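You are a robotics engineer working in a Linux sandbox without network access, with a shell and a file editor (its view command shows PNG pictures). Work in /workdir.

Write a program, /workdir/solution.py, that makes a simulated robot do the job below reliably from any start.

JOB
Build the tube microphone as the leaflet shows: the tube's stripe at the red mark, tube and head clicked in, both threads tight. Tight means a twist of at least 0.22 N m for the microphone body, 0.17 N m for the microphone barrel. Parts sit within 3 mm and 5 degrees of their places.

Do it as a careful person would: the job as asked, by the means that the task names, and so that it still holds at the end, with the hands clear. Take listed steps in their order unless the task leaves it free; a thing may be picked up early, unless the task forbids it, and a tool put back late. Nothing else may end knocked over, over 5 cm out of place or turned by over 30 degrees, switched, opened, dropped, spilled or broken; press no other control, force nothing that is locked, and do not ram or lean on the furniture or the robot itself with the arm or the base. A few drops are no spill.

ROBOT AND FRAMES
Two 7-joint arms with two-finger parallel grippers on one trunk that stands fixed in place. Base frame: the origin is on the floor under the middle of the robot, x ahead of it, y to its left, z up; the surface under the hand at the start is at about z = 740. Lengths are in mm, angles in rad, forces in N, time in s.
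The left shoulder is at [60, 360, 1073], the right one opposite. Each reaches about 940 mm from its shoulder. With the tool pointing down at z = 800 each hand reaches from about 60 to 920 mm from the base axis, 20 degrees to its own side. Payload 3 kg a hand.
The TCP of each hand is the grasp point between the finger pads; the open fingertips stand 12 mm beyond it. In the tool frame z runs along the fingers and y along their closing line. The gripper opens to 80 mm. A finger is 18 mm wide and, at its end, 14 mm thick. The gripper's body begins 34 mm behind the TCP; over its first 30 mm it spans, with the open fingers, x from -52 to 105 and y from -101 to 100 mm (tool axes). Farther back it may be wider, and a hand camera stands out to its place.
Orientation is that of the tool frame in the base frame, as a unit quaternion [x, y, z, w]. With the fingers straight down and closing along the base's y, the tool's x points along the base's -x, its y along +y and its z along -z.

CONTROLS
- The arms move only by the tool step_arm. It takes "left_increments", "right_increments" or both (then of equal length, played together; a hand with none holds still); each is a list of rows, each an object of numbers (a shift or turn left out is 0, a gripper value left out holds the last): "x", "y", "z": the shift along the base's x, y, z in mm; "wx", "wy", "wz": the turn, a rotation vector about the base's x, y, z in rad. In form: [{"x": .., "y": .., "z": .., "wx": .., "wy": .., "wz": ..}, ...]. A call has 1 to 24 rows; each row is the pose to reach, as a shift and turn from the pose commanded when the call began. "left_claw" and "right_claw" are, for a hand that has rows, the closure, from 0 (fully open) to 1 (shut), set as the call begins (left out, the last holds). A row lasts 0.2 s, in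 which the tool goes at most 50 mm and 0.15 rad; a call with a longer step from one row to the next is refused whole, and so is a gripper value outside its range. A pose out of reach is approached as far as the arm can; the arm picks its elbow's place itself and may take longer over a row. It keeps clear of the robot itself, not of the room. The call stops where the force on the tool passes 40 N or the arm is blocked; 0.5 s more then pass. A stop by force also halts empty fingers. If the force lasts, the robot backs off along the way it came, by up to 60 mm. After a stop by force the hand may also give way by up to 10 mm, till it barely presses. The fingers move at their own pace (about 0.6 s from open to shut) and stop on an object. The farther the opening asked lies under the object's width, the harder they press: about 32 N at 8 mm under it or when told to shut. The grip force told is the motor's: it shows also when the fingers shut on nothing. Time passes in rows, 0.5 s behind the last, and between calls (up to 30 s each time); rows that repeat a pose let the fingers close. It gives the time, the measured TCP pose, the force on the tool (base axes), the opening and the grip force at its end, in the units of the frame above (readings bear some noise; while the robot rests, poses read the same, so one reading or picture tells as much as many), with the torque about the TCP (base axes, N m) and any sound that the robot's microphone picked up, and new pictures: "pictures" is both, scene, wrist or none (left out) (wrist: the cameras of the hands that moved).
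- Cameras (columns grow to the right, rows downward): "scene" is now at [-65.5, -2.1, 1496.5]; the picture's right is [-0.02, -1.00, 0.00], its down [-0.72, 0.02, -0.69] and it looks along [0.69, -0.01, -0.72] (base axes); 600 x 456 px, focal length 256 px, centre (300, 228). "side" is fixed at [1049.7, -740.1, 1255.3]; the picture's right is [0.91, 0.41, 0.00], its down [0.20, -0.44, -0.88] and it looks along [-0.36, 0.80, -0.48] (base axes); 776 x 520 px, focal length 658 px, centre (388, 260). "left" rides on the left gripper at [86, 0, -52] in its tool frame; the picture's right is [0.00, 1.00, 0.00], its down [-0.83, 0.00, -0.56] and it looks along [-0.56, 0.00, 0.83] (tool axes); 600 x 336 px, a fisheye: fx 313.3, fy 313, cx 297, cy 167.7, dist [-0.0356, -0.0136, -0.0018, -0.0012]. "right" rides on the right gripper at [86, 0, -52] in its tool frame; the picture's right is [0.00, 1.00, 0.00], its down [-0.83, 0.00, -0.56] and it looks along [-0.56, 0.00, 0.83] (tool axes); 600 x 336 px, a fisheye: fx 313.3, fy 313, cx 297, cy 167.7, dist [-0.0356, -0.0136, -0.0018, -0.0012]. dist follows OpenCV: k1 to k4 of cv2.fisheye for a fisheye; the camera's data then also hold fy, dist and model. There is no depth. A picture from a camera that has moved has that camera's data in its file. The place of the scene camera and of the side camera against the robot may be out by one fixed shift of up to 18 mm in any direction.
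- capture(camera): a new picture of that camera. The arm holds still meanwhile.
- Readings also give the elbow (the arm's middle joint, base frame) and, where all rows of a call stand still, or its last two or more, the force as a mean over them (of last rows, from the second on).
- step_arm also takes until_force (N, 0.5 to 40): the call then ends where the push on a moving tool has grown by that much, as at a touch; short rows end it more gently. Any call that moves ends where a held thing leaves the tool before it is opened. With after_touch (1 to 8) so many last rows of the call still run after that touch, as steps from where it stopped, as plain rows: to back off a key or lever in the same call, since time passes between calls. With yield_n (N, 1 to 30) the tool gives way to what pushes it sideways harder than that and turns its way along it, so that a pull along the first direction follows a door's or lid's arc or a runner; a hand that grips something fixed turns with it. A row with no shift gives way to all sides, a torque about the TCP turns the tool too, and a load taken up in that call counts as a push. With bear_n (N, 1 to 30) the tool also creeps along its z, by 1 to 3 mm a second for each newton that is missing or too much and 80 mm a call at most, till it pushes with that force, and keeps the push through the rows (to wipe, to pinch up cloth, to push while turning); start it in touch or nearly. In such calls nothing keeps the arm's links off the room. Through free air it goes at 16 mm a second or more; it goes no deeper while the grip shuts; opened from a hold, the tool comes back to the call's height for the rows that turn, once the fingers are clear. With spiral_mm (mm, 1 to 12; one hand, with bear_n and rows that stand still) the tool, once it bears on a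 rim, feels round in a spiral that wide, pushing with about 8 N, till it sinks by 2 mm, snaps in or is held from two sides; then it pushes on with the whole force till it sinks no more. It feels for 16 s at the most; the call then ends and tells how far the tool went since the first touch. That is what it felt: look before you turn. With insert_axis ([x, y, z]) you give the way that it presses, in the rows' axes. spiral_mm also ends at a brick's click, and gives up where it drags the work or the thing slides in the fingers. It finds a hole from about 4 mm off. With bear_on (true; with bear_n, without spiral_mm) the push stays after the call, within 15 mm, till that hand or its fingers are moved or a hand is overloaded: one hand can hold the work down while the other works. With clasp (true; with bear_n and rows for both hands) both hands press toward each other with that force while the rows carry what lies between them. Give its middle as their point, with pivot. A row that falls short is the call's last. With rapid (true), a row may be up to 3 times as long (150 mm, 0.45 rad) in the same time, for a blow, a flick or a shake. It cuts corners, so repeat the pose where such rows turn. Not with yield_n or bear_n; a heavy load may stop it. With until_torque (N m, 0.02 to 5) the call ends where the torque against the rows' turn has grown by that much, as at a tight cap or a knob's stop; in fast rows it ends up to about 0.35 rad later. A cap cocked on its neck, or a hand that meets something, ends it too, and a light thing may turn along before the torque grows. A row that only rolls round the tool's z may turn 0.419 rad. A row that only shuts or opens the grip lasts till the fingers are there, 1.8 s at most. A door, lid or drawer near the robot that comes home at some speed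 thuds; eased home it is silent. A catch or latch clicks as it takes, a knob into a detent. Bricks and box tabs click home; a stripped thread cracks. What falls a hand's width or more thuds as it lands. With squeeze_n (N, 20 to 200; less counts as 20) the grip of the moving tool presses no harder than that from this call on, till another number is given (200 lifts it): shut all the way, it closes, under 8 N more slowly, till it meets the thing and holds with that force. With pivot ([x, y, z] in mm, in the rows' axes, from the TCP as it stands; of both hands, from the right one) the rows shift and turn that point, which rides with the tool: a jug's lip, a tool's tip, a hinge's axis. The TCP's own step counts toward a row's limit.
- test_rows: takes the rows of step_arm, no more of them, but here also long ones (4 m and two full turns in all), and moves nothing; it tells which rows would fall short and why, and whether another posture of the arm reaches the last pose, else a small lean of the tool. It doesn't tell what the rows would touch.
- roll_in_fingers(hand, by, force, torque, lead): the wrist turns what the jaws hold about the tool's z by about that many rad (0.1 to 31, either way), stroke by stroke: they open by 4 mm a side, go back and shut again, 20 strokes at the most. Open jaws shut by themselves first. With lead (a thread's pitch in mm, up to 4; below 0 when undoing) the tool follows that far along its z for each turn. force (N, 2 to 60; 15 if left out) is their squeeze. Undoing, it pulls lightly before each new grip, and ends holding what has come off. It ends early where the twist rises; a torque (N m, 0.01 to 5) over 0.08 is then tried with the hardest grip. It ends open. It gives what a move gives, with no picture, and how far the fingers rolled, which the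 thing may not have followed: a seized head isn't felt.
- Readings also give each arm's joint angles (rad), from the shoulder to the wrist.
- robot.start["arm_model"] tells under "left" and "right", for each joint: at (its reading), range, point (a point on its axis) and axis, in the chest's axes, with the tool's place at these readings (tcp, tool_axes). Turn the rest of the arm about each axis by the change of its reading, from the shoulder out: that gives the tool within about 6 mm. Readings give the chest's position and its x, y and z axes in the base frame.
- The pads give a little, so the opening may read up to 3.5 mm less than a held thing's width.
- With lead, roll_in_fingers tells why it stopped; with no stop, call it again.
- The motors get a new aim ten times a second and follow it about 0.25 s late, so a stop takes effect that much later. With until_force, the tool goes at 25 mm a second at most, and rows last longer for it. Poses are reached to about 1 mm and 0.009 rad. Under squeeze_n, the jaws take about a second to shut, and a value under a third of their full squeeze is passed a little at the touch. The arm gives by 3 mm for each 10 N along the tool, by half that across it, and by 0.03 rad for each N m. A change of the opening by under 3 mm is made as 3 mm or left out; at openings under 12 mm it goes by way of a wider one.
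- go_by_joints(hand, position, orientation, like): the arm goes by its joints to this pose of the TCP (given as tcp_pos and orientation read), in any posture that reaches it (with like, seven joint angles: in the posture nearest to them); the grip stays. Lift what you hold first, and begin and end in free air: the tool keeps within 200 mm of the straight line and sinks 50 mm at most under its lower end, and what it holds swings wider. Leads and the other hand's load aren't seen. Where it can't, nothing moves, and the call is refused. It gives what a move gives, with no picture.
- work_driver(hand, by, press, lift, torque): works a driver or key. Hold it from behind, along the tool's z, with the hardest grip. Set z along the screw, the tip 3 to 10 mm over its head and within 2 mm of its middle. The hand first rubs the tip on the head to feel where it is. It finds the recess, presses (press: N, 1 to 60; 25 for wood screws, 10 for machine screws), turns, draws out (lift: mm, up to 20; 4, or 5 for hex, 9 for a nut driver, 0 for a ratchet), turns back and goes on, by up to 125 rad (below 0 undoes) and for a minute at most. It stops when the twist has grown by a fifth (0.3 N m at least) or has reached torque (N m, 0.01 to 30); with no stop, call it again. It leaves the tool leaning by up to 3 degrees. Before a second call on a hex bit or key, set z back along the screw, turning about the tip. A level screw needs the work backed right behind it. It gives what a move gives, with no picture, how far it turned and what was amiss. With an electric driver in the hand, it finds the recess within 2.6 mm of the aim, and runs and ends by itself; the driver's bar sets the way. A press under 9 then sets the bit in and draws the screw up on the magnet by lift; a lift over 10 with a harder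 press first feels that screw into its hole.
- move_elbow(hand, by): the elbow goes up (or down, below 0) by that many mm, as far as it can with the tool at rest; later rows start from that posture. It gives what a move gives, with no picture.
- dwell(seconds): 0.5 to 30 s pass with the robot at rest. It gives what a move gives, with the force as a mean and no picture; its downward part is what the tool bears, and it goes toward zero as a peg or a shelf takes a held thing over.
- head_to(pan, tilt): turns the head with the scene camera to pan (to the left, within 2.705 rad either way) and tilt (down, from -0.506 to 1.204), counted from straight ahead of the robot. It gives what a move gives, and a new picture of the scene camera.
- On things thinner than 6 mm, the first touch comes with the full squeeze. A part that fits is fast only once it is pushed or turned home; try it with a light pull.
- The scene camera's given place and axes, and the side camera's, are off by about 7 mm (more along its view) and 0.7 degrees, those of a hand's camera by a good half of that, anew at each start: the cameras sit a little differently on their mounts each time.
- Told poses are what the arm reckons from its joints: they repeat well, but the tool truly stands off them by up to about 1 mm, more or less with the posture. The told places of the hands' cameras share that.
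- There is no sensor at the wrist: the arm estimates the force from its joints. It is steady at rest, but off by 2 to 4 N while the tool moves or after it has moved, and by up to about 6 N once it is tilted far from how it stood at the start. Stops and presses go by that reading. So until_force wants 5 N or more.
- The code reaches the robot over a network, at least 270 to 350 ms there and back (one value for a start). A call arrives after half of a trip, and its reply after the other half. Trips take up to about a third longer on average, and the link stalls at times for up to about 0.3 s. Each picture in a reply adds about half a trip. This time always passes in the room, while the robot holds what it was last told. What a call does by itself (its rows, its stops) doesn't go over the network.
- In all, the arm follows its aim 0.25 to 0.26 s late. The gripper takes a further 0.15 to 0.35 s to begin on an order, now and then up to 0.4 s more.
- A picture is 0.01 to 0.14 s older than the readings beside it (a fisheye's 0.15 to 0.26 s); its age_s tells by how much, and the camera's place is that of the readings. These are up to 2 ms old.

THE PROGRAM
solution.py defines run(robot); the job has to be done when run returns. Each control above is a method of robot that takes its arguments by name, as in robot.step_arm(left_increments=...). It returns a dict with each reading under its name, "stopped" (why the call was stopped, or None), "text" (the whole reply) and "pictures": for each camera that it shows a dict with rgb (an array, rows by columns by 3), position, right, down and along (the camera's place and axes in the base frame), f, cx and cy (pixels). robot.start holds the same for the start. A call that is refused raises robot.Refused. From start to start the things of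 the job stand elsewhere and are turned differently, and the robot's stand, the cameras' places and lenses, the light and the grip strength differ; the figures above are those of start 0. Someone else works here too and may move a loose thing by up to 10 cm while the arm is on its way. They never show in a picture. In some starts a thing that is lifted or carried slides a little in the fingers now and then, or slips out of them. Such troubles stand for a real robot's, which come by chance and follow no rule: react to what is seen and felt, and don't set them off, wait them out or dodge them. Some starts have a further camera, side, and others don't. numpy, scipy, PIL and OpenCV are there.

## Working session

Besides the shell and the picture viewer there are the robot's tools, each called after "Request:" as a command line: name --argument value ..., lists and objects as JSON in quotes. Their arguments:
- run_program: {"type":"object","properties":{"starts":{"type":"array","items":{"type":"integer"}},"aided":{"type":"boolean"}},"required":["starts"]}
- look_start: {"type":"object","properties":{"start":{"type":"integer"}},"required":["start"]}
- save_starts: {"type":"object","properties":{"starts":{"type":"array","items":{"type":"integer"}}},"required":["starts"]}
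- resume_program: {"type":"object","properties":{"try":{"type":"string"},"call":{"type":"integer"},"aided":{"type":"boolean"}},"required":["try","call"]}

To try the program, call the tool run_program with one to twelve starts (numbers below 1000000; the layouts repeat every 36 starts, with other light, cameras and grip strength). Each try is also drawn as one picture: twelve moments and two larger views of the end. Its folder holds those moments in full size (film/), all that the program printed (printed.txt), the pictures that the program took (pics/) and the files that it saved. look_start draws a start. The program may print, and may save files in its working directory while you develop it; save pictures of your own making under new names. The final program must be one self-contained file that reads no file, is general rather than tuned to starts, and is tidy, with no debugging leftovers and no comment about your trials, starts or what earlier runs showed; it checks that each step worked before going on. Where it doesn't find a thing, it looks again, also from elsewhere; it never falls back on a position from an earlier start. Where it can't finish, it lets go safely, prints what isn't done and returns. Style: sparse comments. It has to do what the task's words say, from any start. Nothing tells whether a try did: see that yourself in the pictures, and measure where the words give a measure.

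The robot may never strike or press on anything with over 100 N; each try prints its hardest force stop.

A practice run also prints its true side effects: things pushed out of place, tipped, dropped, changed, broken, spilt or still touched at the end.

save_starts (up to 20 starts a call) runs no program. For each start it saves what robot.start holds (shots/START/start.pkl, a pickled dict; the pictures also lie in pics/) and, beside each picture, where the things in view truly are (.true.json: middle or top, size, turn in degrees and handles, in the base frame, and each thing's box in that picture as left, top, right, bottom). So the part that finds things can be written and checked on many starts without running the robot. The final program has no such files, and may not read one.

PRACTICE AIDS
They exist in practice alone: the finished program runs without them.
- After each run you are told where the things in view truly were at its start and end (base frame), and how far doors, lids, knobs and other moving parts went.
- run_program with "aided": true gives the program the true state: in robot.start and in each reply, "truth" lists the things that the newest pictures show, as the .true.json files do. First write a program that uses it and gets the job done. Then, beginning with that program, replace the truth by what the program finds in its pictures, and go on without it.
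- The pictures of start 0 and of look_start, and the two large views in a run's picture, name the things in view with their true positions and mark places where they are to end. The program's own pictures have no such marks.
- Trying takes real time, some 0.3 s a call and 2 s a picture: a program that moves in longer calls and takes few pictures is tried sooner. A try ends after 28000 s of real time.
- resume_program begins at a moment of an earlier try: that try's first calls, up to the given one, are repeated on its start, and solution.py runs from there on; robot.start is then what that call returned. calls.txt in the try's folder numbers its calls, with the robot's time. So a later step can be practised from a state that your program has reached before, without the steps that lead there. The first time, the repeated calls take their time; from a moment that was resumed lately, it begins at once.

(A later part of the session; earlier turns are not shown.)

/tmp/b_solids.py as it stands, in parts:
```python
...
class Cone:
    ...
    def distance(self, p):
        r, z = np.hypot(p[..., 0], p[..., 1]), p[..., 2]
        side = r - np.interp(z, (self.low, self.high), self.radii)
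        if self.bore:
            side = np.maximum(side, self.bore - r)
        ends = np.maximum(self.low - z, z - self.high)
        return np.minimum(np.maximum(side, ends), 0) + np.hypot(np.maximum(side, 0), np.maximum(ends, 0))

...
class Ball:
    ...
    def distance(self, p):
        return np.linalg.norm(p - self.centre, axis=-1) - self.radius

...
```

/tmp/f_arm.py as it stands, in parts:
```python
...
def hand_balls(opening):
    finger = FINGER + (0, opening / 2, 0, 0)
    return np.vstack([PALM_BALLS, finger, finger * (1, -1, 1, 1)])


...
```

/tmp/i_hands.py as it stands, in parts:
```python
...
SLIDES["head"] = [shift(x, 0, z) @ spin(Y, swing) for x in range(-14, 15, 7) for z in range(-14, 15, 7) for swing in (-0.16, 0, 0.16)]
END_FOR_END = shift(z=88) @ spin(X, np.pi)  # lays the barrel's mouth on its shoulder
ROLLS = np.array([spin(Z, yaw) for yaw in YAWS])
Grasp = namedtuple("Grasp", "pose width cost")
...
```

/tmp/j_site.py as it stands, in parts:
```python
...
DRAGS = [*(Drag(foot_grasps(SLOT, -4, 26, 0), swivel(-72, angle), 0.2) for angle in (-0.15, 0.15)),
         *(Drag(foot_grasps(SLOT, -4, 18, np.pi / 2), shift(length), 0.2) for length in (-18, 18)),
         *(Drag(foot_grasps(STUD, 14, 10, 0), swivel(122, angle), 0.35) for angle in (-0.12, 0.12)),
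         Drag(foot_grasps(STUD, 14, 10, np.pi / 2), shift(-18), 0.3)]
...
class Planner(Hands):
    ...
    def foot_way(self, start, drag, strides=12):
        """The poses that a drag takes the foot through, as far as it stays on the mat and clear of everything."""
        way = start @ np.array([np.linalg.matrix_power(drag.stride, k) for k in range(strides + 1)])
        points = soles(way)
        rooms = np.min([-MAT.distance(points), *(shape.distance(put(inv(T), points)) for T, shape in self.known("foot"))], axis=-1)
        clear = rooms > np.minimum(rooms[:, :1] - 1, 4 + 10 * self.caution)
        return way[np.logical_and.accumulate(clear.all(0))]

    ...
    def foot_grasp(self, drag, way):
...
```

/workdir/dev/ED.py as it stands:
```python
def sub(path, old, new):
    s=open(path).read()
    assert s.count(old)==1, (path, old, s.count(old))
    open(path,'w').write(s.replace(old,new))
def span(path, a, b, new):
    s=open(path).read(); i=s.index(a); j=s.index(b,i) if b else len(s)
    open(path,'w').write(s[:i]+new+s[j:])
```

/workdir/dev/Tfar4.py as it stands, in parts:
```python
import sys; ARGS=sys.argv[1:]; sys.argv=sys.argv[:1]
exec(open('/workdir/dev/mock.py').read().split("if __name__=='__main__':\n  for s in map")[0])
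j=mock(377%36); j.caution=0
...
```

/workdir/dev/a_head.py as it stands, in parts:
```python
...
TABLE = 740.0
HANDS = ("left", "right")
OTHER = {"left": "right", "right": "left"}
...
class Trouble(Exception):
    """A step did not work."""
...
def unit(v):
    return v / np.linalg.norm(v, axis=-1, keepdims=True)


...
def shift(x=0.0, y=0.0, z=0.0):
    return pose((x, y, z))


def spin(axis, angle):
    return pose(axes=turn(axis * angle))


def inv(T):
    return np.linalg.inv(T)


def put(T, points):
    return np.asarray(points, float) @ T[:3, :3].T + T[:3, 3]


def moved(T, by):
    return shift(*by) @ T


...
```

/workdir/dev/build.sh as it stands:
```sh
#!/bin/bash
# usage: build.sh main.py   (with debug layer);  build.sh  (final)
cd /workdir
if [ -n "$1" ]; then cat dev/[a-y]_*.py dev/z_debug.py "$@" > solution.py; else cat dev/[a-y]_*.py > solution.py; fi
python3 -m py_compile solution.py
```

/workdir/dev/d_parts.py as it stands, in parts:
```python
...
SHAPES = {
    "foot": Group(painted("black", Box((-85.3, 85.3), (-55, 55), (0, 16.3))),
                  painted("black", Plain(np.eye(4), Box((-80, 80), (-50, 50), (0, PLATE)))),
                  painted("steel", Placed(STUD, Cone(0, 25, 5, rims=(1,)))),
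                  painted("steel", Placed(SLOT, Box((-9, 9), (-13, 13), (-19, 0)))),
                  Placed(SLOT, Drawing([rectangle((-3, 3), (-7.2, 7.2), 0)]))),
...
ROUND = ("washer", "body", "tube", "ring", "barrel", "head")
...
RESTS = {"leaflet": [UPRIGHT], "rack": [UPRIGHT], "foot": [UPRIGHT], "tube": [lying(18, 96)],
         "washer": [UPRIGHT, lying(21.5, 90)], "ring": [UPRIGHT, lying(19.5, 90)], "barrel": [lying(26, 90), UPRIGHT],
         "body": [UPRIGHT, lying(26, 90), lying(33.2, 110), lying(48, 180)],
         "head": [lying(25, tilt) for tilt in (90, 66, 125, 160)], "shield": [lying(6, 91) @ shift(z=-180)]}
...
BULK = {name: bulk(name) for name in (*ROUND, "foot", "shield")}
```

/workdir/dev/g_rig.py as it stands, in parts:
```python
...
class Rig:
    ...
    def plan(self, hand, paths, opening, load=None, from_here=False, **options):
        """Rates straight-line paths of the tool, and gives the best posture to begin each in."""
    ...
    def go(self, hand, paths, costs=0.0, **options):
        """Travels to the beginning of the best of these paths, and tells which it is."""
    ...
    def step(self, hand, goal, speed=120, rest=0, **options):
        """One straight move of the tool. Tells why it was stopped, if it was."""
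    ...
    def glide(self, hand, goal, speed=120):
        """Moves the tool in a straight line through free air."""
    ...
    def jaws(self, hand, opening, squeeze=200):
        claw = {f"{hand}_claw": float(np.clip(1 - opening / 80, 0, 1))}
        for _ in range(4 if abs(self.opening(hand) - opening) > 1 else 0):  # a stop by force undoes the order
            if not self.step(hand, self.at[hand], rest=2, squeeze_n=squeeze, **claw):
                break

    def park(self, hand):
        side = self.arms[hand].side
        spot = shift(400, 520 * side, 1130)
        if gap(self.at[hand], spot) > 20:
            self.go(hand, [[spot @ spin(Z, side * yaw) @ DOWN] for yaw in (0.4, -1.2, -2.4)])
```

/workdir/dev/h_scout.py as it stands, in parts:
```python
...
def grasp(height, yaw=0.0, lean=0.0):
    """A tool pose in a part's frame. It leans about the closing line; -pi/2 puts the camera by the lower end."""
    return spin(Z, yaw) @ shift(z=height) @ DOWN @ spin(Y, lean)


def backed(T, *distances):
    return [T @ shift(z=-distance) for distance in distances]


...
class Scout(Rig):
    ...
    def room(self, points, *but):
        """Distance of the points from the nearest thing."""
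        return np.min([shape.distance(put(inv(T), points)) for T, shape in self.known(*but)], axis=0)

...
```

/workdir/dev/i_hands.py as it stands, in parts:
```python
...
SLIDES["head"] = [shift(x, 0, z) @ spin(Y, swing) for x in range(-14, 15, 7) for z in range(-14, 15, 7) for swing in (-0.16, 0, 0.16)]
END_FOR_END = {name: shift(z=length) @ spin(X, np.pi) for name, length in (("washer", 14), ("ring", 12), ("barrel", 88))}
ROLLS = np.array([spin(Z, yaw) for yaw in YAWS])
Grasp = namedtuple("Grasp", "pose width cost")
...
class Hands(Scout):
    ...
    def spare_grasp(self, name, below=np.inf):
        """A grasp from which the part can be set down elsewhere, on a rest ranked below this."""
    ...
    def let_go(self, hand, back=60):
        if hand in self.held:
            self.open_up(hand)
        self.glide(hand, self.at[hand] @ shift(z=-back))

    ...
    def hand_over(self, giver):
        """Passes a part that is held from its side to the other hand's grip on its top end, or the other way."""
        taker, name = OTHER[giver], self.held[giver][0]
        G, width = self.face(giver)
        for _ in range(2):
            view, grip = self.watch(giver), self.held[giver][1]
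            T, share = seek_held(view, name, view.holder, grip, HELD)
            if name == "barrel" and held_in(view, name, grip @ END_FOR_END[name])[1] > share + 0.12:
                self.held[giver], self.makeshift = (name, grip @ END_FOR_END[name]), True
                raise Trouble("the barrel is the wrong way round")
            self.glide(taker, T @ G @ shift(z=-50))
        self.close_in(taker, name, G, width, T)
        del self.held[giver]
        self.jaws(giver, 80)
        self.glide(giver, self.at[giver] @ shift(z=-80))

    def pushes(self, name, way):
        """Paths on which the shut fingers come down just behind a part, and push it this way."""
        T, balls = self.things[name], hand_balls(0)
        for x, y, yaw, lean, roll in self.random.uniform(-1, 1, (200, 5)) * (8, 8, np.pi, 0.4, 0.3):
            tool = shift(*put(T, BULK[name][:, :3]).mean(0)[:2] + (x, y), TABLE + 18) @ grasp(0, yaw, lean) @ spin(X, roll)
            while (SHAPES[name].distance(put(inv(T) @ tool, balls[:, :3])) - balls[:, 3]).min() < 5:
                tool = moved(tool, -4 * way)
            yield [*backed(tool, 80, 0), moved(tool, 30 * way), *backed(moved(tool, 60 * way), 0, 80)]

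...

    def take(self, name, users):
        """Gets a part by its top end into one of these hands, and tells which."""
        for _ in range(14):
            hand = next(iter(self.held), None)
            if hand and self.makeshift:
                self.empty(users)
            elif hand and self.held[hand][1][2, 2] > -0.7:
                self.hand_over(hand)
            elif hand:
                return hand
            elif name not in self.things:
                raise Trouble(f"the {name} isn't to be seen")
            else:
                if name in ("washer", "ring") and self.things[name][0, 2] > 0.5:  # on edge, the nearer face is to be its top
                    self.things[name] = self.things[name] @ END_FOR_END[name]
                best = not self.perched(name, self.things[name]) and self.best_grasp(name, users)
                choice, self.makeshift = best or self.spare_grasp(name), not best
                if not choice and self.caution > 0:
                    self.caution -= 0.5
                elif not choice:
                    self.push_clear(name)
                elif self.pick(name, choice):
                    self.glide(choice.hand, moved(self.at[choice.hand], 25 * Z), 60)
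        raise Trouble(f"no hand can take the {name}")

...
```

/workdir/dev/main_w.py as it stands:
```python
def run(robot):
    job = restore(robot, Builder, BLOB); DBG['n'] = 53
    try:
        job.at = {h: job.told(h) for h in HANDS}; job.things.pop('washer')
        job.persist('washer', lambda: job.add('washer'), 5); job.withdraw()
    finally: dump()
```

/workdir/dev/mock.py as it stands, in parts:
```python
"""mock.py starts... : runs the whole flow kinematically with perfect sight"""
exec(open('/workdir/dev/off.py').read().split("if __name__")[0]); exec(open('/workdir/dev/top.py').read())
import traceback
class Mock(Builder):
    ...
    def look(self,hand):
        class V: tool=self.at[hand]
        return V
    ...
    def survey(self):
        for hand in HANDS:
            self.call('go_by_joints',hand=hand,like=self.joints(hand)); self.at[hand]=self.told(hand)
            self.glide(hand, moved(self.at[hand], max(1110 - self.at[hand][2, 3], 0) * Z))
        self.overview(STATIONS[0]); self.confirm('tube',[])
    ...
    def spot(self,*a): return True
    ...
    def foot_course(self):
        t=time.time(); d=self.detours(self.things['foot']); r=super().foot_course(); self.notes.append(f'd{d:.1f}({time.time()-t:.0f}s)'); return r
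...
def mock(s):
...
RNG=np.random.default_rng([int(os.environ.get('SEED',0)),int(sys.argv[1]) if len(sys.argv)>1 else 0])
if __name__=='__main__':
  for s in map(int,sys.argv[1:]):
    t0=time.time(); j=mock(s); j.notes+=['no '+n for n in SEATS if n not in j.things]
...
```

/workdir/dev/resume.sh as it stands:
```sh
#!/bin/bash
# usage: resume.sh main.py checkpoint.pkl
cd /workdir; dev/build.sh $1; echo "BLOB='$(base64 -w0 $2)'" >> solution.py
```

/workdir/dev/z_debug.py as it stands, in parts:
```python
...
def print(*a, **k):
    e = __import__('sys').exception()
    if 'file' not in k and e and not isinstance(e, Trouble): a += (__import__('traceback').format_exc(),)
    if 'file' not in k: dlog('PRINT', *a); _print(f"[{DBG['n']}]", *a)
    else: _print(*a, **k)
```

```bash
cd /workdir/dev; cat > /tmp/e2.py <<'EOF'
import sys; sys.path.insert(0,'/workdir/dev')
from ED import *
H='/workdir/dev/i_hands.py'
sub(H,'''END_FOR_END = {name: shift(z=length) @ spin(X, np.pi) for name, length in (("washer", 14), ("ring", 12), ("barrel", 88))}
''','''END_FOR_END = shift(z=88) @ spin(X, np.pi)  # lays the barrel's mouth on its shoulder
''')
s=open(H).read().replace('END_FOR_END[name]','END_FOR_END'); open(H,'w').write(s)
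sub(H,'''            else:
                if name in ("washer", "ring") and self.things[name][0, 2] > 0.5:  # on edge, the nearer face is to be its top
                    self.things[name] = self.things[name] @ END_FOR_END
''','''            elif not self.tip_over(name):
''')
span(H,'    def pushes(self, name, way):','    def take(self, name, users):','''    def pushes(self, name, way, height=TABLE + 18):
        """Paths on which the shut fingers come down just behind a part, and push it this way."""
        T, balls = self.things[name], hand_balls(0)
        for x, y, yaw, lean, roll in self.random.uniform(-1, 1, (200, 5)) * (8, 8, np.pi, 0.4, 0.3):
            tool = shift(*put(T, BULK[name][:, :3]).mean(0)[:2] + (x, y), height) @ grasp(0, yaw, lean) @ spin(X, roll)
            while (SHAPES[name].distance(put(inv(T) @ tool, balls[:, :3])) - balls[:, 3]).min() < 5:
                tool = moved(tool, -4 * way)
            yield [*backed(tool, 80, 0), moved(tool, 30 * way), *backed(moved(tool, 60 * way), 0, 80)]

    def push(self, name, offers):
        """Pushes a part along the best of these paths, each given with its gain. Tells whether one would do."""
        paths, gains = [path for path, _ in offers], np.array([gain - 3 * path[0][2, 2] for path, gain in offers])
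        rates = {hand: (self.plan(hand, paths, 0, skip=(OTHER[hand], name))[0] + gains).max() for hand in HANDS if paths}
        hand, rate = max(rates.items(), key=second, default=(None, -np.inf))
        if rate == -np.inf:
            return False
        self.park(OTHER[hand])
        self.jaws(hand, 0)
        _, begin, _, end, _ = paths[self.go(hand, paths, -gains, skip=(name,))]
        self.glide(hand, begin @ shift(z=-30))
        if not self.step(hand, begin, 25, until_force=8):
            self.step(hand, end, 20, until_force=10)
        self.things[name] = moved(self.things[name], 0.7 * (self.at[hand] - begin)[:3, 3] * (1, 1, 0))
        self.let_go(hand, 80)
        self.jaws(hand, 80)
        self.spot(name, self.look(hand))
        return True

    def push_clear(self, name):
        """Pushes a part that no grasp fits to where one does, or else towards more room."""
        T, offers = self.things[name], []
        for way in ROLLS[:, :3, 0] if name in ROUND else ():
            rooms = [self.room(put(T, BULK[name][:, :3]) + length * way, name).min() for length in range(0, 61, 10)]
            if min(rooms) > min(rooms[0] - 1, 8):
                self.things[name] = moved(T, 45 * way)
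                handy = bool(self.spare_grasp(name))
                self.things[name] = T
                if handy or min(rooms[-1], 60) > rooms[0] + 5:
                    offers += [(path, 3 * handy + min(rooms[-1], 90) / 30) for path in self.pushes(name, way)]
        if not self.push(name, offers):
            raise Trouble(f"no hand can take the {name}")

    def tip_over(self, name):
        """No grasp lays a washer or ring flat that stands on its edge; a push at its top does. Tells whether it was given."""
        T, offers = self.things[name], []
        if name in ("washer", "ring") and abs(T[2, 2]) < 0.3:
            for way in np.outer((1, -1), unit(T[:3, 2] * (1, 1, 0))):
                gain = min(self.room(T[:3, 3] + 35 * way, name), 60) / 30 - way[0]
                offers += [(path, gain) for path in self.pushes(name, way, T[2, 3] + 21)]
        return self.push(name, offers)

''')
EOF
python3 /tmp/e2.py; sed -n '/def take/,/def empty/p' i_hands.py; sed -i "s/job.persist('washer', lambda: job.add('washer'), 5)/job.persist('washer', lambda: job.add('washer'), 3)/" main_w.py; cat > Tedge.py <<'EOF'
import sys; ARGS=sys.argv[1:]; sys.argv=sys.argv[:1]
exec(open('/workdir/dev/mock.py').read().split("if __name__=='__main__':\n  for s in map")[0])
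for s in (10,17,2):
  for k in range(4):
    j=mock(s); j.survey(); name=('washer','ring')[k%2]; j.things.pop(name)
    while True:
        T=shift(*RNG.uniform((450,-330),(830,330)),TABLE)@spin(Z,RNG.uniform(0,6.3))@RESTS[name][1]
        if j.room(put(T,BULK[name][:,:3])).min()>3: break
    j.things[name]=T; t=time.time(); r=j.tip_over(name)
    print(s,name,T[:2,3].round(),round(j.room(put(T,BULK[name][:,:3]),name).min()),r,(j.things[name]-T)[:2,3].round(),j.notes,round(time.time()-t,1))
print(j.tip_over('body'), j.tip_over('shield'))
EOF
OMP_NUM_THREADS=1 python3 Tedge.py; ./resume.sh dev/main_w.py runs/072_start298/cp_31_washer.pkl
```

```text
    def take(self, name, users):
        """Gets a part by its top end into one of these hands, and tells which."""
        for _ in range(14):
            hand = next(iter(self.held), None)
            if hand and self.makeshift:
                self.empty(users)
            elif hand and self.held[hand][1][2, 2] > -0.7:
                self.hand_over(hand)
            elif hand:
                return hand
            elif name not in self.things:
                raise Trouble(f"the {name} isn't to be seen")
            elif not self.tip_over(name):
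                best = not self.perched(name, self.things[name]) and self.best_grasp(name, users)
                choice, self.makeshift = best or self.spare_grasp(name), not best
                if not choice and self.caution > 0:
                    self.caution -= 0.5
                elif not choice:
                    self.push_clear(name)
                elif self.pick(name, choice):
                    self.glide(choice.hand, moved(self.at[choice.hand], 25 * Z), 60)
        raise Trouble(f"no hand can take the {name}")

    def empty(self, users=None):
10 washer [ 692. -152.] 31 True [-41. -11.] [] 2.6
10 ring [456. 207.] 25 False [0. 0.] [] 0.6
10 washer [805. 208.] 97 True [-42.  -1.] [] 1.5
10 ring [ 776. -308.] 63 True [ -5. -42.] [] 1.8
17 washer [517. 240.] 22 True [-40. -11.] [] 1.8
17 ring [497. 113.] 7 False [0. 0.] [] 0.7
17 washer [823. 122.] 73 True [-24. -34.] [] 1.0
17 ring [712. -73.] 11 True [-28. -32.] [] 2.4
2 washer [724.  17.] 58 True [-16.  39.] [] 2.4
2 ring [635. 257.] 16 False [0. 0.] [] 0.5
2 washer [586.  47.] 65 True [-19.  38.] [] 3.0
2 ring [ 788. -180.] 78 True [-30. -30.] [] 1.6
False False
```

Request:
resume_program --try "072_start298" --call 53 --aided true

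```text
start 298: the program ran to its end; ended at 280 s after 77 calls; force stops 0; side effects: none; picture: runs/075_start298/film.png
truly, at the start (base frame, mm): microphone foot middle [678.0, 0.0, 762.0], turned 128.0 degrees; shock washer middle [843.0, -33.0, 747.0], turned 114.0 degrees; tube damper ring middle [790.0, 343.0, 746.0], turned 50.0 degrees; pop shield middle [640.0, 382.0, 852.0], turned 90.0 degrees; microphone body middle [775.0, -223.0, 764.0], turned -114.0 degrees; microphone tube middle [655.0, 174.0, 756.0], turned -103.0 degrees; microphone barrel middle [552.0, -282.0, 766.0], turned 172.0 degrees; capsule head middle [517.0, 353.0, 765.0], turned 129.0 degrees; leaflet middle [415.0, 30.0, 873.0], turned 88.0 degrees; drum head middle [490.0, -605.0, 809.0], turned -90.0 degrees
truly, at the end (base frame, mm): microphone foot middle [677.0, 0.0, 762.0], turned 128.0 degrees; shock washer middle [696.0, -24.0, 766.0], turned -105.0 degrees; tube damper ring middle [790.0, 343.0, 746.0], turned 50.0 degrees; pop shield middle [640.0, 382.0, 852.0], turned 90.0 degrees; microphone body middle [775.0, -223.0, 764.0], turned -114.0 degrees; microphone tube middle [655.0, 174.0, 756.0], turned -103.0 degrees; microphone barrel middle [552.0, -282.0, 766.0], turned 172.0 degrees; capsule head middle [517.0, 353.0, 765.0], turned 129.0 degrees; drum head middle [490.0, -605.0, 809.0], turned -90.0 degrees
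[53] Trouble with the washer: the washer isn't to be seen.
[130] calls 130 real 129
```

```bash
cd /workdir; dev/build.sh; mkdir -p dev/old11; cp dev/[a-k]_*.py dev/old11/; cp solution.py dev/solution_final076.py; wc -l solution.py; grep -nE "DBG|dlog|pickle|open\(|truth|BLOB|TEST" solution.py; python3 - <<'EOF'
import ast,re,collections
src=open('/workdir/solution.py').read(); tree=ast.parse(src)
names=collections.Counter(re.findall(r'\b[A-Za-z_]\w*\b',src))
defs=[n.name for n in ast.walk(tree) if isinstance(n,(ast.FunctionDef,ast.ClassDef))]
defs+=[t.id for n in tree.body if isinstance(n,ast.Assign) for x in n.targets for t in ast.walk(x) if isinstance(t,ast.Name)]
print('unused:',[d for d in defs if names[d]<2 and d!='run' and not d.startswith('__')])
print('longest line',max(map(len,src.split('\n'))))
EOF
grep -n "#" solution.py | grep -v -- "-----" | wc -l
```

```text
2144 solution.py
unused: ['blend']
longest line 136
47
```

Request:
run_program --starts '[403,404,405,406,407,408,409,410,411,412,413,414]'

```text
start 403: the program ran to its end; ended at 918 s after 410 calls; force stops 0; side effects: none; picture: runs/076_start403/film.png
truly, at the start (base frame, mm): microphone foot middle [654.0, -41.0, 762.0], turned -5.0 degrees; shock washer middle [695.0, 171.0, 747.0], turned -116.0 degrees; tube damper ring middle [578.0, 211.0, 746.0], turned 127.0 degrees; pop shield middle [590.0, 432.0, 852.0], turned 90.0 degrees; microphone body middle [598.0, -182.0, 764.0], turned -84.0 degrees; microphone tube middle [803.0, 258.0, 756.0], turned -50.0 degrees; microphone barrel middle [675.0, -285.0, 766.0], turned 127.0 degrees; capsule head middle [636.0, 360.0, 769.0], turned -1.0 degrees; leaflet middle [382.0, 10.0, 873.0], turned 94.0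 degrees; drum head middle [440.0, -555.0, 809.0], turned -90.0 degrees
truly, at the end (base frame, mm): microphone foot middle [652.0, -40.0, 762.0], turned -5.0 degrees; shock washer middle [622.0, -37.0, 766.0], turned -136.0 degrees; tube damper ring middle [622.0, -38.0, 844.0], turned 45.0 degrees; pop shield middle [704.0, -45.0, 871.0], turned -5.0 degrees; microphone body middle [622.0, -38.0, 797.0], turned 21.0 degrees; microphone tube middle [622.0, -38.0, 843.0], turned 22.0 degrees; microphone barrel middle [622.0, -38.0, 851.0], turned 51.0 degrees; capsule head middle [622.0, -37.0, 928.0], turned 42.0 degrees; drum head middle [440.0, -555.0, 809.0], turned -90.0 degrees
Trouble with the ring: the ring doesn't sit in its place.
The microphone is built.

start 404: the program ran to its end; ended at 1083 s after 466 calls; force stops 0; side effects: none; picture: runs/076_start404/film.png
truly, at the start (base frame, mm): microphone foot middle [508.0, -121.0, 762.0], turned 147.0 degrees; shock washer middle [505.0, -303.0, 747.0], turned -9.0 degrees; tube damper ring middle [750.0, -115.0, 746.0], turned 121.0 degrees; pop shield middle [710.0, -582.0, 852.0], turned -90.0 degrees; microphone body middle [590.0, 93.0, 764.0], turned -17.0 degrees; microphone tube middle [588.0, -287.0, 756.0], turned -5.0 degrees; microphone barrel middle [739.0, 8.0, 766.0], turned -12.0 degrees; capsule head middle [611.0, -478.0, 765.0], turned 167.0 degrees; leaflet middle [936.0, -252.0, 873.0], turned -87.0 degrees
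truly, at the end (base frame, mm): microphone foot middle [507.0, -121.0, 762.0], turned 146.0 degrees; shock washer middle [532.0, -138.0, 766.0], turned 15.0 degrees; tube damper ring middle [532.0, -138.0, 844.0], turned 155.0 degrees; pop shield middle [464.0, -92.0, 871.0], turned -34.0 degrees; microphone body middle [532.0, -138.0, 797.0], turned -100.0 degrees; microphone tube middle [532.0, -138.0, 843.0], turned -99.0 degrees; microphone barrel middle [532.0, -138.0, 851.0], turned -100.0 degrees; capsule head middle [531.0, -138.0, 928.0], turned -61.0 degrees; leaflet middle [541.0, 690.0, 873.0], turned 90.0 degrees
Trouble with the washer: the washer isn't where it was.
Trouble with the washer: the washer isn't where it was.
The microphone is built.

start 405: the program ran to its end; ended at 918 s after 403 calls; force stops 0; side effects: none; picture: runs/076_start405/film.png
truly, at the start (base frame, mm): microphone foot middle [768.0, 1.0, 762.0], turned -86.0 degrees; shock washer middle [677.0, -182.0, 747.0], turned 158.0 degrees; tube damper ring middle [754.0, -157.0, 746.0], turned -82.0 degrees; pop shield middle [590.0, 332.0, 852.0], turned 90.0 degrees; microphone body middle [542.0, -41.0, 764.0], turned 86.0 degrees; microphone tube middle [801.0, 160.0, 756.0], turned -35.0 degrees; microphone barrel middle [593.0, -328.0, 766.0], turned 76.0 degrees; capsule head middle [748.0, 295.0, 765.0], turned -139.0 degrees; leaflet middle [368.0, -16.0, 873.0], turned 89.0 degrees; drum head middle [440.0, -655.0, 809.0], turned -90.0 degrees
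truly, at the end (base frame, mm): microphone foot middle [682.0, -23.0, 762.0], turned -129.0 degrees; shock washer middle [701.0, 0.0, 766.0], turned 179.0 degrees; tube damper ring middle [702.0, 0.0, 844.0], turned -88.0 degrees; pop shield middle [649.0, -64.0, 871.0], turned 51.0 degrees; microphone body middle [701.0, 0.0, 797.0], turned 174.0 degrees; microphone tube middle [701.0, 0.0, 843.0], turned 174.0 degrees; microphone barrel middle [701.0, 0.0, 851.0], turned -81.0 degrees; capsule head middle [702.0, 0.0, 928.0], turned 1.0 degrees; drum head middle [440.0, -655.0, 809.0], turned -90.0 degrees
Trouble with the ring: the ring doesn't sit in its place.
The microphone is built.

start 406: the program ran to its end; ended at 858 s after 355 calls; force stops 1, the hardest at 41 N; side effects: none; picture: runs/076_start406/film.png
truly, at the start (base frame, mm): microphone foot middle [678.0, 0.0, 762.0], turned 128.0 degrees; shock washer middle [843.0, -33.0, 747.0], turned 114.0 degrees; tube damper ring middle [790.0, 343.0, 746.0], turned 50.0 degrees; pop shield middle [640.0, 382.0, 852.0], turned 90.0 degrees; microphone body middle [775.0, -223.0, 764.0], turned -114.0 degrees; microphone tube middle [655.0, 174.0, 756.0], turned -103.0 degrees; microphone barrel middle [552.0, -282.0, 766.0], turned 172.0 degrees; capsule head middle [517.0, 353.0, 765.0], turned 129.0 degrees; leaflet middle [415.0, 30.0, 873.0], turned 88.0 degrees; drum head middle [490.0, -605.0, 809.0], turned -90.0 degrees
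truly, at the end (base frame, mm): microphone foot middle [678.0, 0.0, 762.0], turned 128.0 degrees; shock washer middle [695.0, -24.0, 766.0], turned 109.0 degrees; tube damper ring middle [696.0, -24.0, 844.0], turned 19.0 degrees; pop shield middle [645.0, 41.0, 871.0], turned 128.0 degrees; microphone body middle [696.0, -24.0, 797.0], turned 103.0 degrees; microphone tube middle [696.0, -24.0, 843.0], turned 103.0 degrees; microphone barrel middle [696.0, -24.0, 851.0], turned -92.0 degrees; capsule head middle [696.0, -24.0, 928.0], turned 41.0 degrees; drum head middle [490.0, -605.0, 809.0], turned -90.0 degrees
The microphone is built.

start 407: the program ran to its end; ended at 806 s after 349 calls; force stops 0; side effects: none; picture: runs/076_start407/film.png
truly, at the start (base frame, mm): microphone foot middle [561.0, 23.0, 762.0], turned 16.0 degrees; shock washer middle [563.0, 389.0, 747.0], turned 122.0 degrees; tube damper ring middle [429.0, -233.0, 746.0], turned 4.0 degrees; pop shield middle [710.0, -382.0, 852.0], turned -90.0 degrees; microphone body middle [743.0, -107.0, 764.0], turned 48.0 degrees; microphone tube middle [570.0, -175.0, 756.0], turned -103.0 degrees; microphone barrel middle [784.0, 238.0, 766.0], turned 54.0 degrees; capsule head middle [633.0, -312.0, 765.0], turned 100.0 degrees
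truly, at the end (base frame, mm): microphone foot middle [559.0, 22.0, 762.0], turned 15.0 degrees; shock washer middle [530.0, 15.0, 766.0], turned 46.0 degrees; tube damper ring middle [530.0, 15.0, 844.0], turned 2.0 degrees; pop shield middle [609.0, 36.0, 871.0], turned 15.0 degrees; microphone body middle [530.0, 14.0, 797.0], turned -32.0 degrees; microphone tube middle [530.0, 14.0, 843.0], turned -33.0 degrees; microphone barrel middle [530.0, 14.0, 851.0], turned 58.0 degrees; capsule head middle [530.0, 15.0, 928.0], turned -105.0 degrees
The microphone is built.

start 408: the program ran to its end; ended at 1405 s after 640 calls; force stops 0; side effects: none; picture: runs/076_start408/film.png
truly, at the start (base frame, mm): microphone foot middle [409.0, -155.0, 762.0], turned 91.0 degrees; shock washer middle [547.0, 39.0, 747.0], turned 56.0 degrees; tube damper ring middle [656.0, -123.0, 746.0], turned 9.0 degrees; pop shield middle [660.0, -332.0, 852.0], turned -90.0 degrees; microphone body middle [358.0, 128.0, 764.0], turned 18.0 degrees; microphone tube middle [550.0, -166.0, 756.0], turned -51.0 degrees; microphone barrel middle [617.0, 146.0, 766.0], turned -71.0 degrees; capsule head middle [597.0, -277.0, 765.0], turned -134.0 degrees; leaflet middle [881.0, 22.0, 873.0], turned -92.0 degrees
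truly, at the end (base frame, mm): microphone foot middle [407.0, -157.0, 762.0], turned 90.0 degrees; shock washer middle [407.0, -187.0, 766.0], turned 100.0 degrees; tube damper ring middle [407.0, -187.0, 844.0], turned -78.0 degrees; pop shield middle [408.0, -105.0, 871.0], turned -90.0 degrees; microphone body middle [407.0, -187.0, 797.0], turned 143.0 degrees; microphone tube middle [407.0, -187.0, 843.0], turned 141.0 degrees; microphone barrel middle [407.0, -187.0, 851.0], turned -112.0 degrees; capsule head middle [407.0, -187.0, 927.0], turned -46.0 degrees
Trouble with the ring: the ring doesn't sit in its place.
Trouble with the ring: the ring has slipped out of the fingers.
Trouble with the ring: the ring doesn't sit in its place.
Trouble with the head: the head isn't where it was.
Trouble with the head: the head has slipped out of the fingers.
The microphone is built.

start 409: the program ran to its end; ended at 795 s after 339 calls; force stops 0; side effects: none; picture: runs/076_start409/film.png
truly, at the start (base frame, mm): microphone foot middle [634.0, 33.0, 762.0], turned 131.0 degrees; shock washer middle [456.0, -90.0, 747.0], turned 82.0 degrees; tube damper ring middle [402.0, -14.0, 746.0], turned -153.0 degrees; pop shield middle [660.0, -432.0, 852.0], turned -90.0 degrees; microphone body middle [402.0, 194.0, 764.0], turned -52.0 degrees; microphone tube middle [505.0, -340.0, 756.0], turned 142.0 degrees; microphone barrel middle [529.0, -189.0, 766.0], turned -75.0 degrees; capsule head middle [419.0, -304.0, 765.0], turned -2.0 degrees; leaflet middle [868.0, -180.0, 873.0], turned -83.0 degrees; drum head middle [810.0, 555.0, 809.0], turned 90.0 degrees
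truly, at the end (base frame, mm): microphone foot middle [634.0, 33.0, 762.0], turned 131.0 degrees; shock washer middle [653.0, 10.0, 766.0], turned 114.0 degrees; tube damper ring middle [653.0, 10.0, 844.0], turned -127.0 degrees; pop shield middle [600.0, 73.0, 871.0], turned -49.0 degrees; microphone body middle [653.0, 10.0, 797.0], turned 117.0 degrees; microphone tube middle [653.0, 10.0, 843.0], turned 116.0 degrees; microphone barrel middle [653.0, 10.0, 851.0], turned -79.0 degrees; capsule head middle [653.0, 10.0, 928.0], turned 128.0 degrees
The microphone is built.

start 410: the program ran to its end; ended at 827 s after 343 calls; force stops 1, the hardest at 40 N; side effects: none; picture: runs/076_start410/film.png
truly, at the start (base frame, mm): microphone foot middle [756.0, 131.0, 762.0], turned -129.0 degrees; shock washer middle [653.0, -86.0, 747.0], turned -29.0 degrees; tube damper ring middle [793.0, 362.0, 746.0], turned 92.0 degrees; pop shield middle [590.0, 482.0, 852.0], turned 90.0 degrees; microphone body middle [542.0, -38.0, 764.0], turned 56.0 degrees; microphone tube middle [568.0, 238.0, 756.0], turned -129.0 degrees; microphone barrel middle [835.0, -167.0, 766.0], turned 103.0 degrees; capsule head middle [529.0, 316.0, 770.0], turned -176.0 degrees; leaflet middle [355.0, 136.0, 873.0], turned 89.0 degrees; drum head middle [440.0, -505.0, 809.0], turned -90.0 degrees
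truly, at the end (base frame, mm): microphone foot middle [755.0, 131.0, 762.0], turned -129.0 degrees; shock washer middle [774.0, 154.0, 766.0], turned -10.0 degrees; tube damper ring middle [774.0, 154.0, 844.0], turned 57.0 degrees; pop shield middle [722.0, 90.0, 871.0], turned 51.0 degrees; microphone body middle [774.0, 154.0, 797.0], turned -170.0 degrees; microphone tube middle [774.0, 154.0, 843.0], turned -168.0 degrees; microphone barrel middle [774.0, 154.0, 851.0], turned -80.0 degrees; capsule head middle [775.0, 153.0, 928.0], turned 86.0 degrees; drum head middle [440.0, -505.0, 809.0], turned -90.0 degrees; drum shell middle [495.0, -790.0, 790.0], turned -90.0 degrees
The microphone is built.

start 411: the program ran to its end; ended at 1097 s after 478 calls; force stops 0; side effects: none; picture: runs/076_start411/film.png
truly, at the start (base frame, mm): microphone foot middle [836.0, 240.0, 762.0], turned -99.0 degrees; shock washer middle [854.0, -21.0, 747.0], turned -85.0 degrees; tube damper ring middle [658.0, 171.0, 746.0], turned 71.0 degrees; pop shield middle [590.0, 382.0, 852.0], turned 90.0 degrees; microphone body middle [665.0, -224.0, 764.0], turned -9.0 degrees; microphone tube middle [501.0, 313.0, 756.0], turned -90.0 degrees; microphone barrel middle [664.0, -60.0, 766.0], turned 149.0 degrees; capsule head middle [575.0, 431.0, 765.0], turned -3.0 degrees; leaflet middle [361.0, 30.0, 873.0], turned 90.0 degrees
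truly, at the end (base frame, mm): microphone foot middle [779.0, 286.0, 762.0], turned -160.0 degrees; shock washer middle [807.0, 296.0, 766.0], turned -68.0 degrees; tube damper ring middle [807.0, 296.0, 844.0], turned 93.0 degrees; pop shield middle [730.0, 268.0, 871.0], turned 21.0 degrees; microphone body middle [807.0, 296.0, 797.0], turned -44.0 degrees; microphone tube middle [807.0, 296.0, 843.0], turned -43.0 degrees; microphone barrel middle [807.0, 296.0, 851.0], turned -74.0 degrees; capsule head middle [807.0, 296.0, 928.0], turned -4.0 degrees; drum head middle [440.0, -605.0, 809.0], turned -90.0 degrees
The microphone is built.

start 412: the program ran to its end; ended at 1117 s after 517 calls; force stops 0; side effects: none; picture: runs/076_start412/film.png
truly, at the start (base frame, mm): microphone foot middle [789.0, -120.0, 762.0], turned 15.0 degrees; shock washer middle [816.0, 68.0, 747.0], turned 46.0 degrees; tube damper ring middle [759.0, 326.0, 746.0], turned 134.0 degrees; pop shield middle [590.0, 382.0, 852.0], turned 90.0 degrees; microphone body middle [613.0, -126.0, 764.0], turned 97.0 degrees; microphone tube middle [739.0, 202.0, 756.0], turned -174.0 degrees; microphone barrel middle [620.0, 53.0, 766.0], turned -67.0 degrees; capsule head middle [504.0, 190.0, 765.0], turned 168.0 degrees; leaflet middle [361.0, 30.0, 873.0], turned 90.0 degrees
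truly, at the end (base frame, mm): microphone foot middle [873.0, -147.0, 762.0], turned 13.0 degrees; shock washer middle [816.0, 68.0, 747.0], turned 46.0 degrees; tube damper ring middle [759.0, 326.0, 746.0], turned 134.0 degrees; pop shield middle [590.0, 382.0, 852.0], turned 90.0 degrees; microphone body middle [613.0, -126.0, 764.0], turned 97.0 degrees; microphone tube middle [739.0, 202.0, 756.0], turned -174.0 degrees; microphone barrel middle [620.0, 53.0, 766.0], turned -67.0 degrees; capsule head middle [504.0, 190.0, 765.0], turned 168.0 degrees; drum head middle [440.0, -605.0, 809.0], turned -90.0 degrees
Trouble with the foot: the foot isn't where it was.
Trouble with the washer: the foot is out of reach.
Trouble with the washer: the foot is out of reach.
Trouble with the washer: the foot is out of reach.
Trouble with the washer: the foot is out of reach.
Trouble with the washer: the foot is out of reach.
Trouble with the washer: the foot is out of reach.
Trouble with the washer: the foot is out of reach.
Trouble with the washer: the foot is out of reach.
Stopped: the washer couldn't be put in place.
Not fitted: washer, body, tube, ring, barrel, head, shield.

start 413: the program ran to its end; ended at 900 s after 404 calls; force stops 1, the hardest at 42 N; side effects: none; picture: runs/076_start413/film.png
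truly, at the start (base frame, mm): microphone foot middle [643.0, -24.0, 762.0], turned -119.0 degrees; shock washer middle [823.0, -27.0, 747.0], turned 22.0 degrees; tube damper ring middle [771.0, 217.0, 746.0], turned -34.0 degrees; pop shield middle [590.0, 332.0, 852.0], turned 90.0 degrees; microphone body middle [645.0, -197.0, 764.0], turned -9.0 degrees; microphone tube middle [651.0, 179.0, 756.0], turned 157.0 degrees; microphone barrel middle [758.0, -233.0, 766.0], turned -14.0 degrees; capsule head middle [442.0, 258.0, 765.0], turned 19.0 degrees; leaflet middle [402.0, -44.0, 873.0], turned 96.0 degrees
truly, at the end (base frame, mm): microphone foot middle [643.0, -24.0, 762.0], turned -119.0 degrees; shock washer middle [657.0, 2.0, 766.0], turned -73.0 degrees; tube damper ring middle [658.0, 3.0, 844.0], turned -83.0 degrees; pop shield middle [618.0, -69.0, 871.0], turned 62.0 degrees; microphone body middle [657.0, 2.0, 797.0], turned -90.0 degrees; microphone tube middle [657.0, 2.0, 843.0], turned -90.0 degrees; microphone barrel middle [657.0, 2.0, 851.0], turned -112.0 degrees; capsule head middle [658.0, 3.0, 928.0], turned -52.0 degrees; drum head middle [440.0, -655.0, 809.0], turned -90.0 degrees
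Trouble with the barrel: the barrel has slipped out of the fingers.
The microphone is built.

start 414: the program ran to its end; ended at 892 s after 373 calls; force stops 0; side effects: none; picture: runs/076_start414/film.png
truly, at the start (base frame, mm): microphone foot middle [723.0, 25.0, 762.0], turned -8.0 degrees; shock washer middle [591.0, 183.0, 747.0], turned 82.0 degrees; tube damper ring middle [580.0, -360.0, 746.0], turned -116.0 degrees; pop shield middle [760.0, -332.0, 852.0], turned -90.0 degrees; microphone body middle [570.0, 34.0, 764.0], turned 173.0 degrees; microphone tube middle [834.0, -185.0, 756.0], turned 170.0 degrees; microphone barrel middle [620.0, 319.0, 766.0], turned -126.0 degrees; capsule head middle [689.0, -255.0, 765.0], turned 128.0 degrees
truly, at the end (base frame, mm): microphone foot middle [703.0, -16.0, 762.0], turned -42.0 degrees; shock washer middle [680.0, 4.0, 766.0], turned 69.0 degrees; tube damper ring middle [681.0, 4.0, 844.0], turned -53.0 degrees; pop shield middle [741.0, -51.0, 871.0], turned 138.0 degrees; microphone body middle [680.0, 4.0, 797.0], turned 78.0 degrees; microphone tube middle [680.0, 4.0, 843.0], turned 78.0 degrees; microphone barrel middle [680.0, 4.0, 851.0], turned 21.0 degrees; capsule head middle [681.0, 4.0, 928.0], turned 11.0 degrees
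The microphone is built.
```

View /workdir/runs/076_start412/film.png

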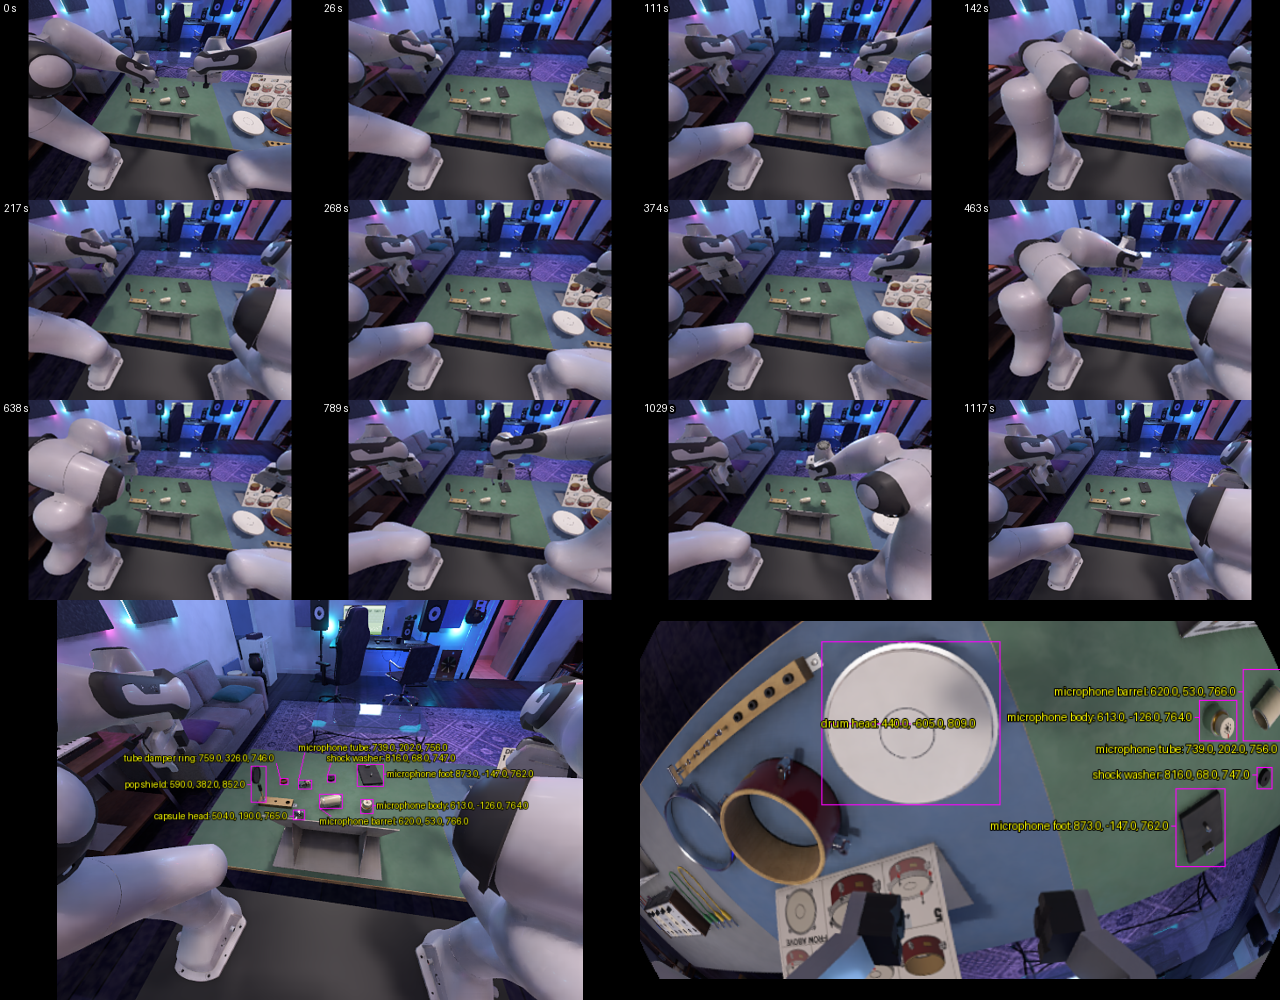

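```bash
cd /workdir/dev; sed -n 22,75p ../runs/076_start412/calls.txt | awk '{printf "%s:%s ", $1, $4} END{print ""}'; cat > Tfoot.py <<'EOF'
import sys; ARGS=sys.argv[1:]; sys.argv=sys.argv[:1]
exec(open('/workdir/dev/mock.py').read().split("if __name__=='__main__':\n  for s in map")[0])
j=mock(412%36); j.survey()
j.things['foot']=shift(873,-147,TABLE)@spin(Z,np.radians(13))
for c in (1,0.5,0.3,0):
    j.caution=c
    for k,d in enumerate(DRAGS):
        way=j.foot_way(j.things['foot'],d)
        ok=[n for n in range(1,len(way)) if j.foot_grasp(d,way[:n+1])]
        print(c,k,len(way)-1,ok)
t=time.time(); print([([d is drag for d in DRAGS].index(True),len(way)-1,way[-1][:2,3]) for drag,way in j.foot_course()],time.time()-t)
EOF
OMP_NUM_THREADS=1 python3 Tfoot.py
```

```text
22:capture 23:go_by_joints 24:capture 25:go_by_joints 26:go_by_joints 27:go_by_joints 28:go_by_joints 29:capture 30:go_by_joints 31:go_by_joints 32:step_arm 33:go_by_joints 34:go_by_joints 35:capture 36:step_arm 37:step_arm 38:capture 39:step_arm 40:go_by_joints 41:go_by_joints 42:go_by_joints 43:capture 44:go_by_joints 45:go_by_joints 46:capture 47:go_by_joints 48:go_by_joints 49:capture 50:go_by_joints 51:go_by_joints 52:go_by_joints 53:capture 54:go_by_joints 55:go_by_joints 56:go_by_joints 57:go_by_joints 58:capture 59:go_by_joints 60:go_by_joints 61:go_by_joints 62:capture 63:go_by_joints 64:go_by_joints 65:capture 66:go_by_joints 67:capture 68:go_by_joints 69:go_by_joints 70:go_by_joints 71:go_by_joints 72:capture 73:go_by_joints 74:go_by_joints 75:capture 
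1 0 12 []
1 1 12 []
1 2 7 []
1 3 0 []
1 4 3 [1, 2, 3]
1 5 0 []
1 6 7 []
0.5 0 12 []
0.5 1 12 []
0.5 2 7 []
0.5 3 0 []
0.5 4 3 [1, 2, 3]
0.5 5 0 []
0.5 6 7 []
0.3 0 12 []
0.3 1 12 []
0.3 2 7 []
0.3 3 0 []
0.3 4 3 [1, 2, 3]
0.3 5 0 []
0.3 6 7 []
0 0 12 []
0 1 12 []
0 2 8 []
0 3 0 []
0 4 3 [1, 2, 3]
0 5 0 []
0 6 8 []
[] 1.1262826919555664
```

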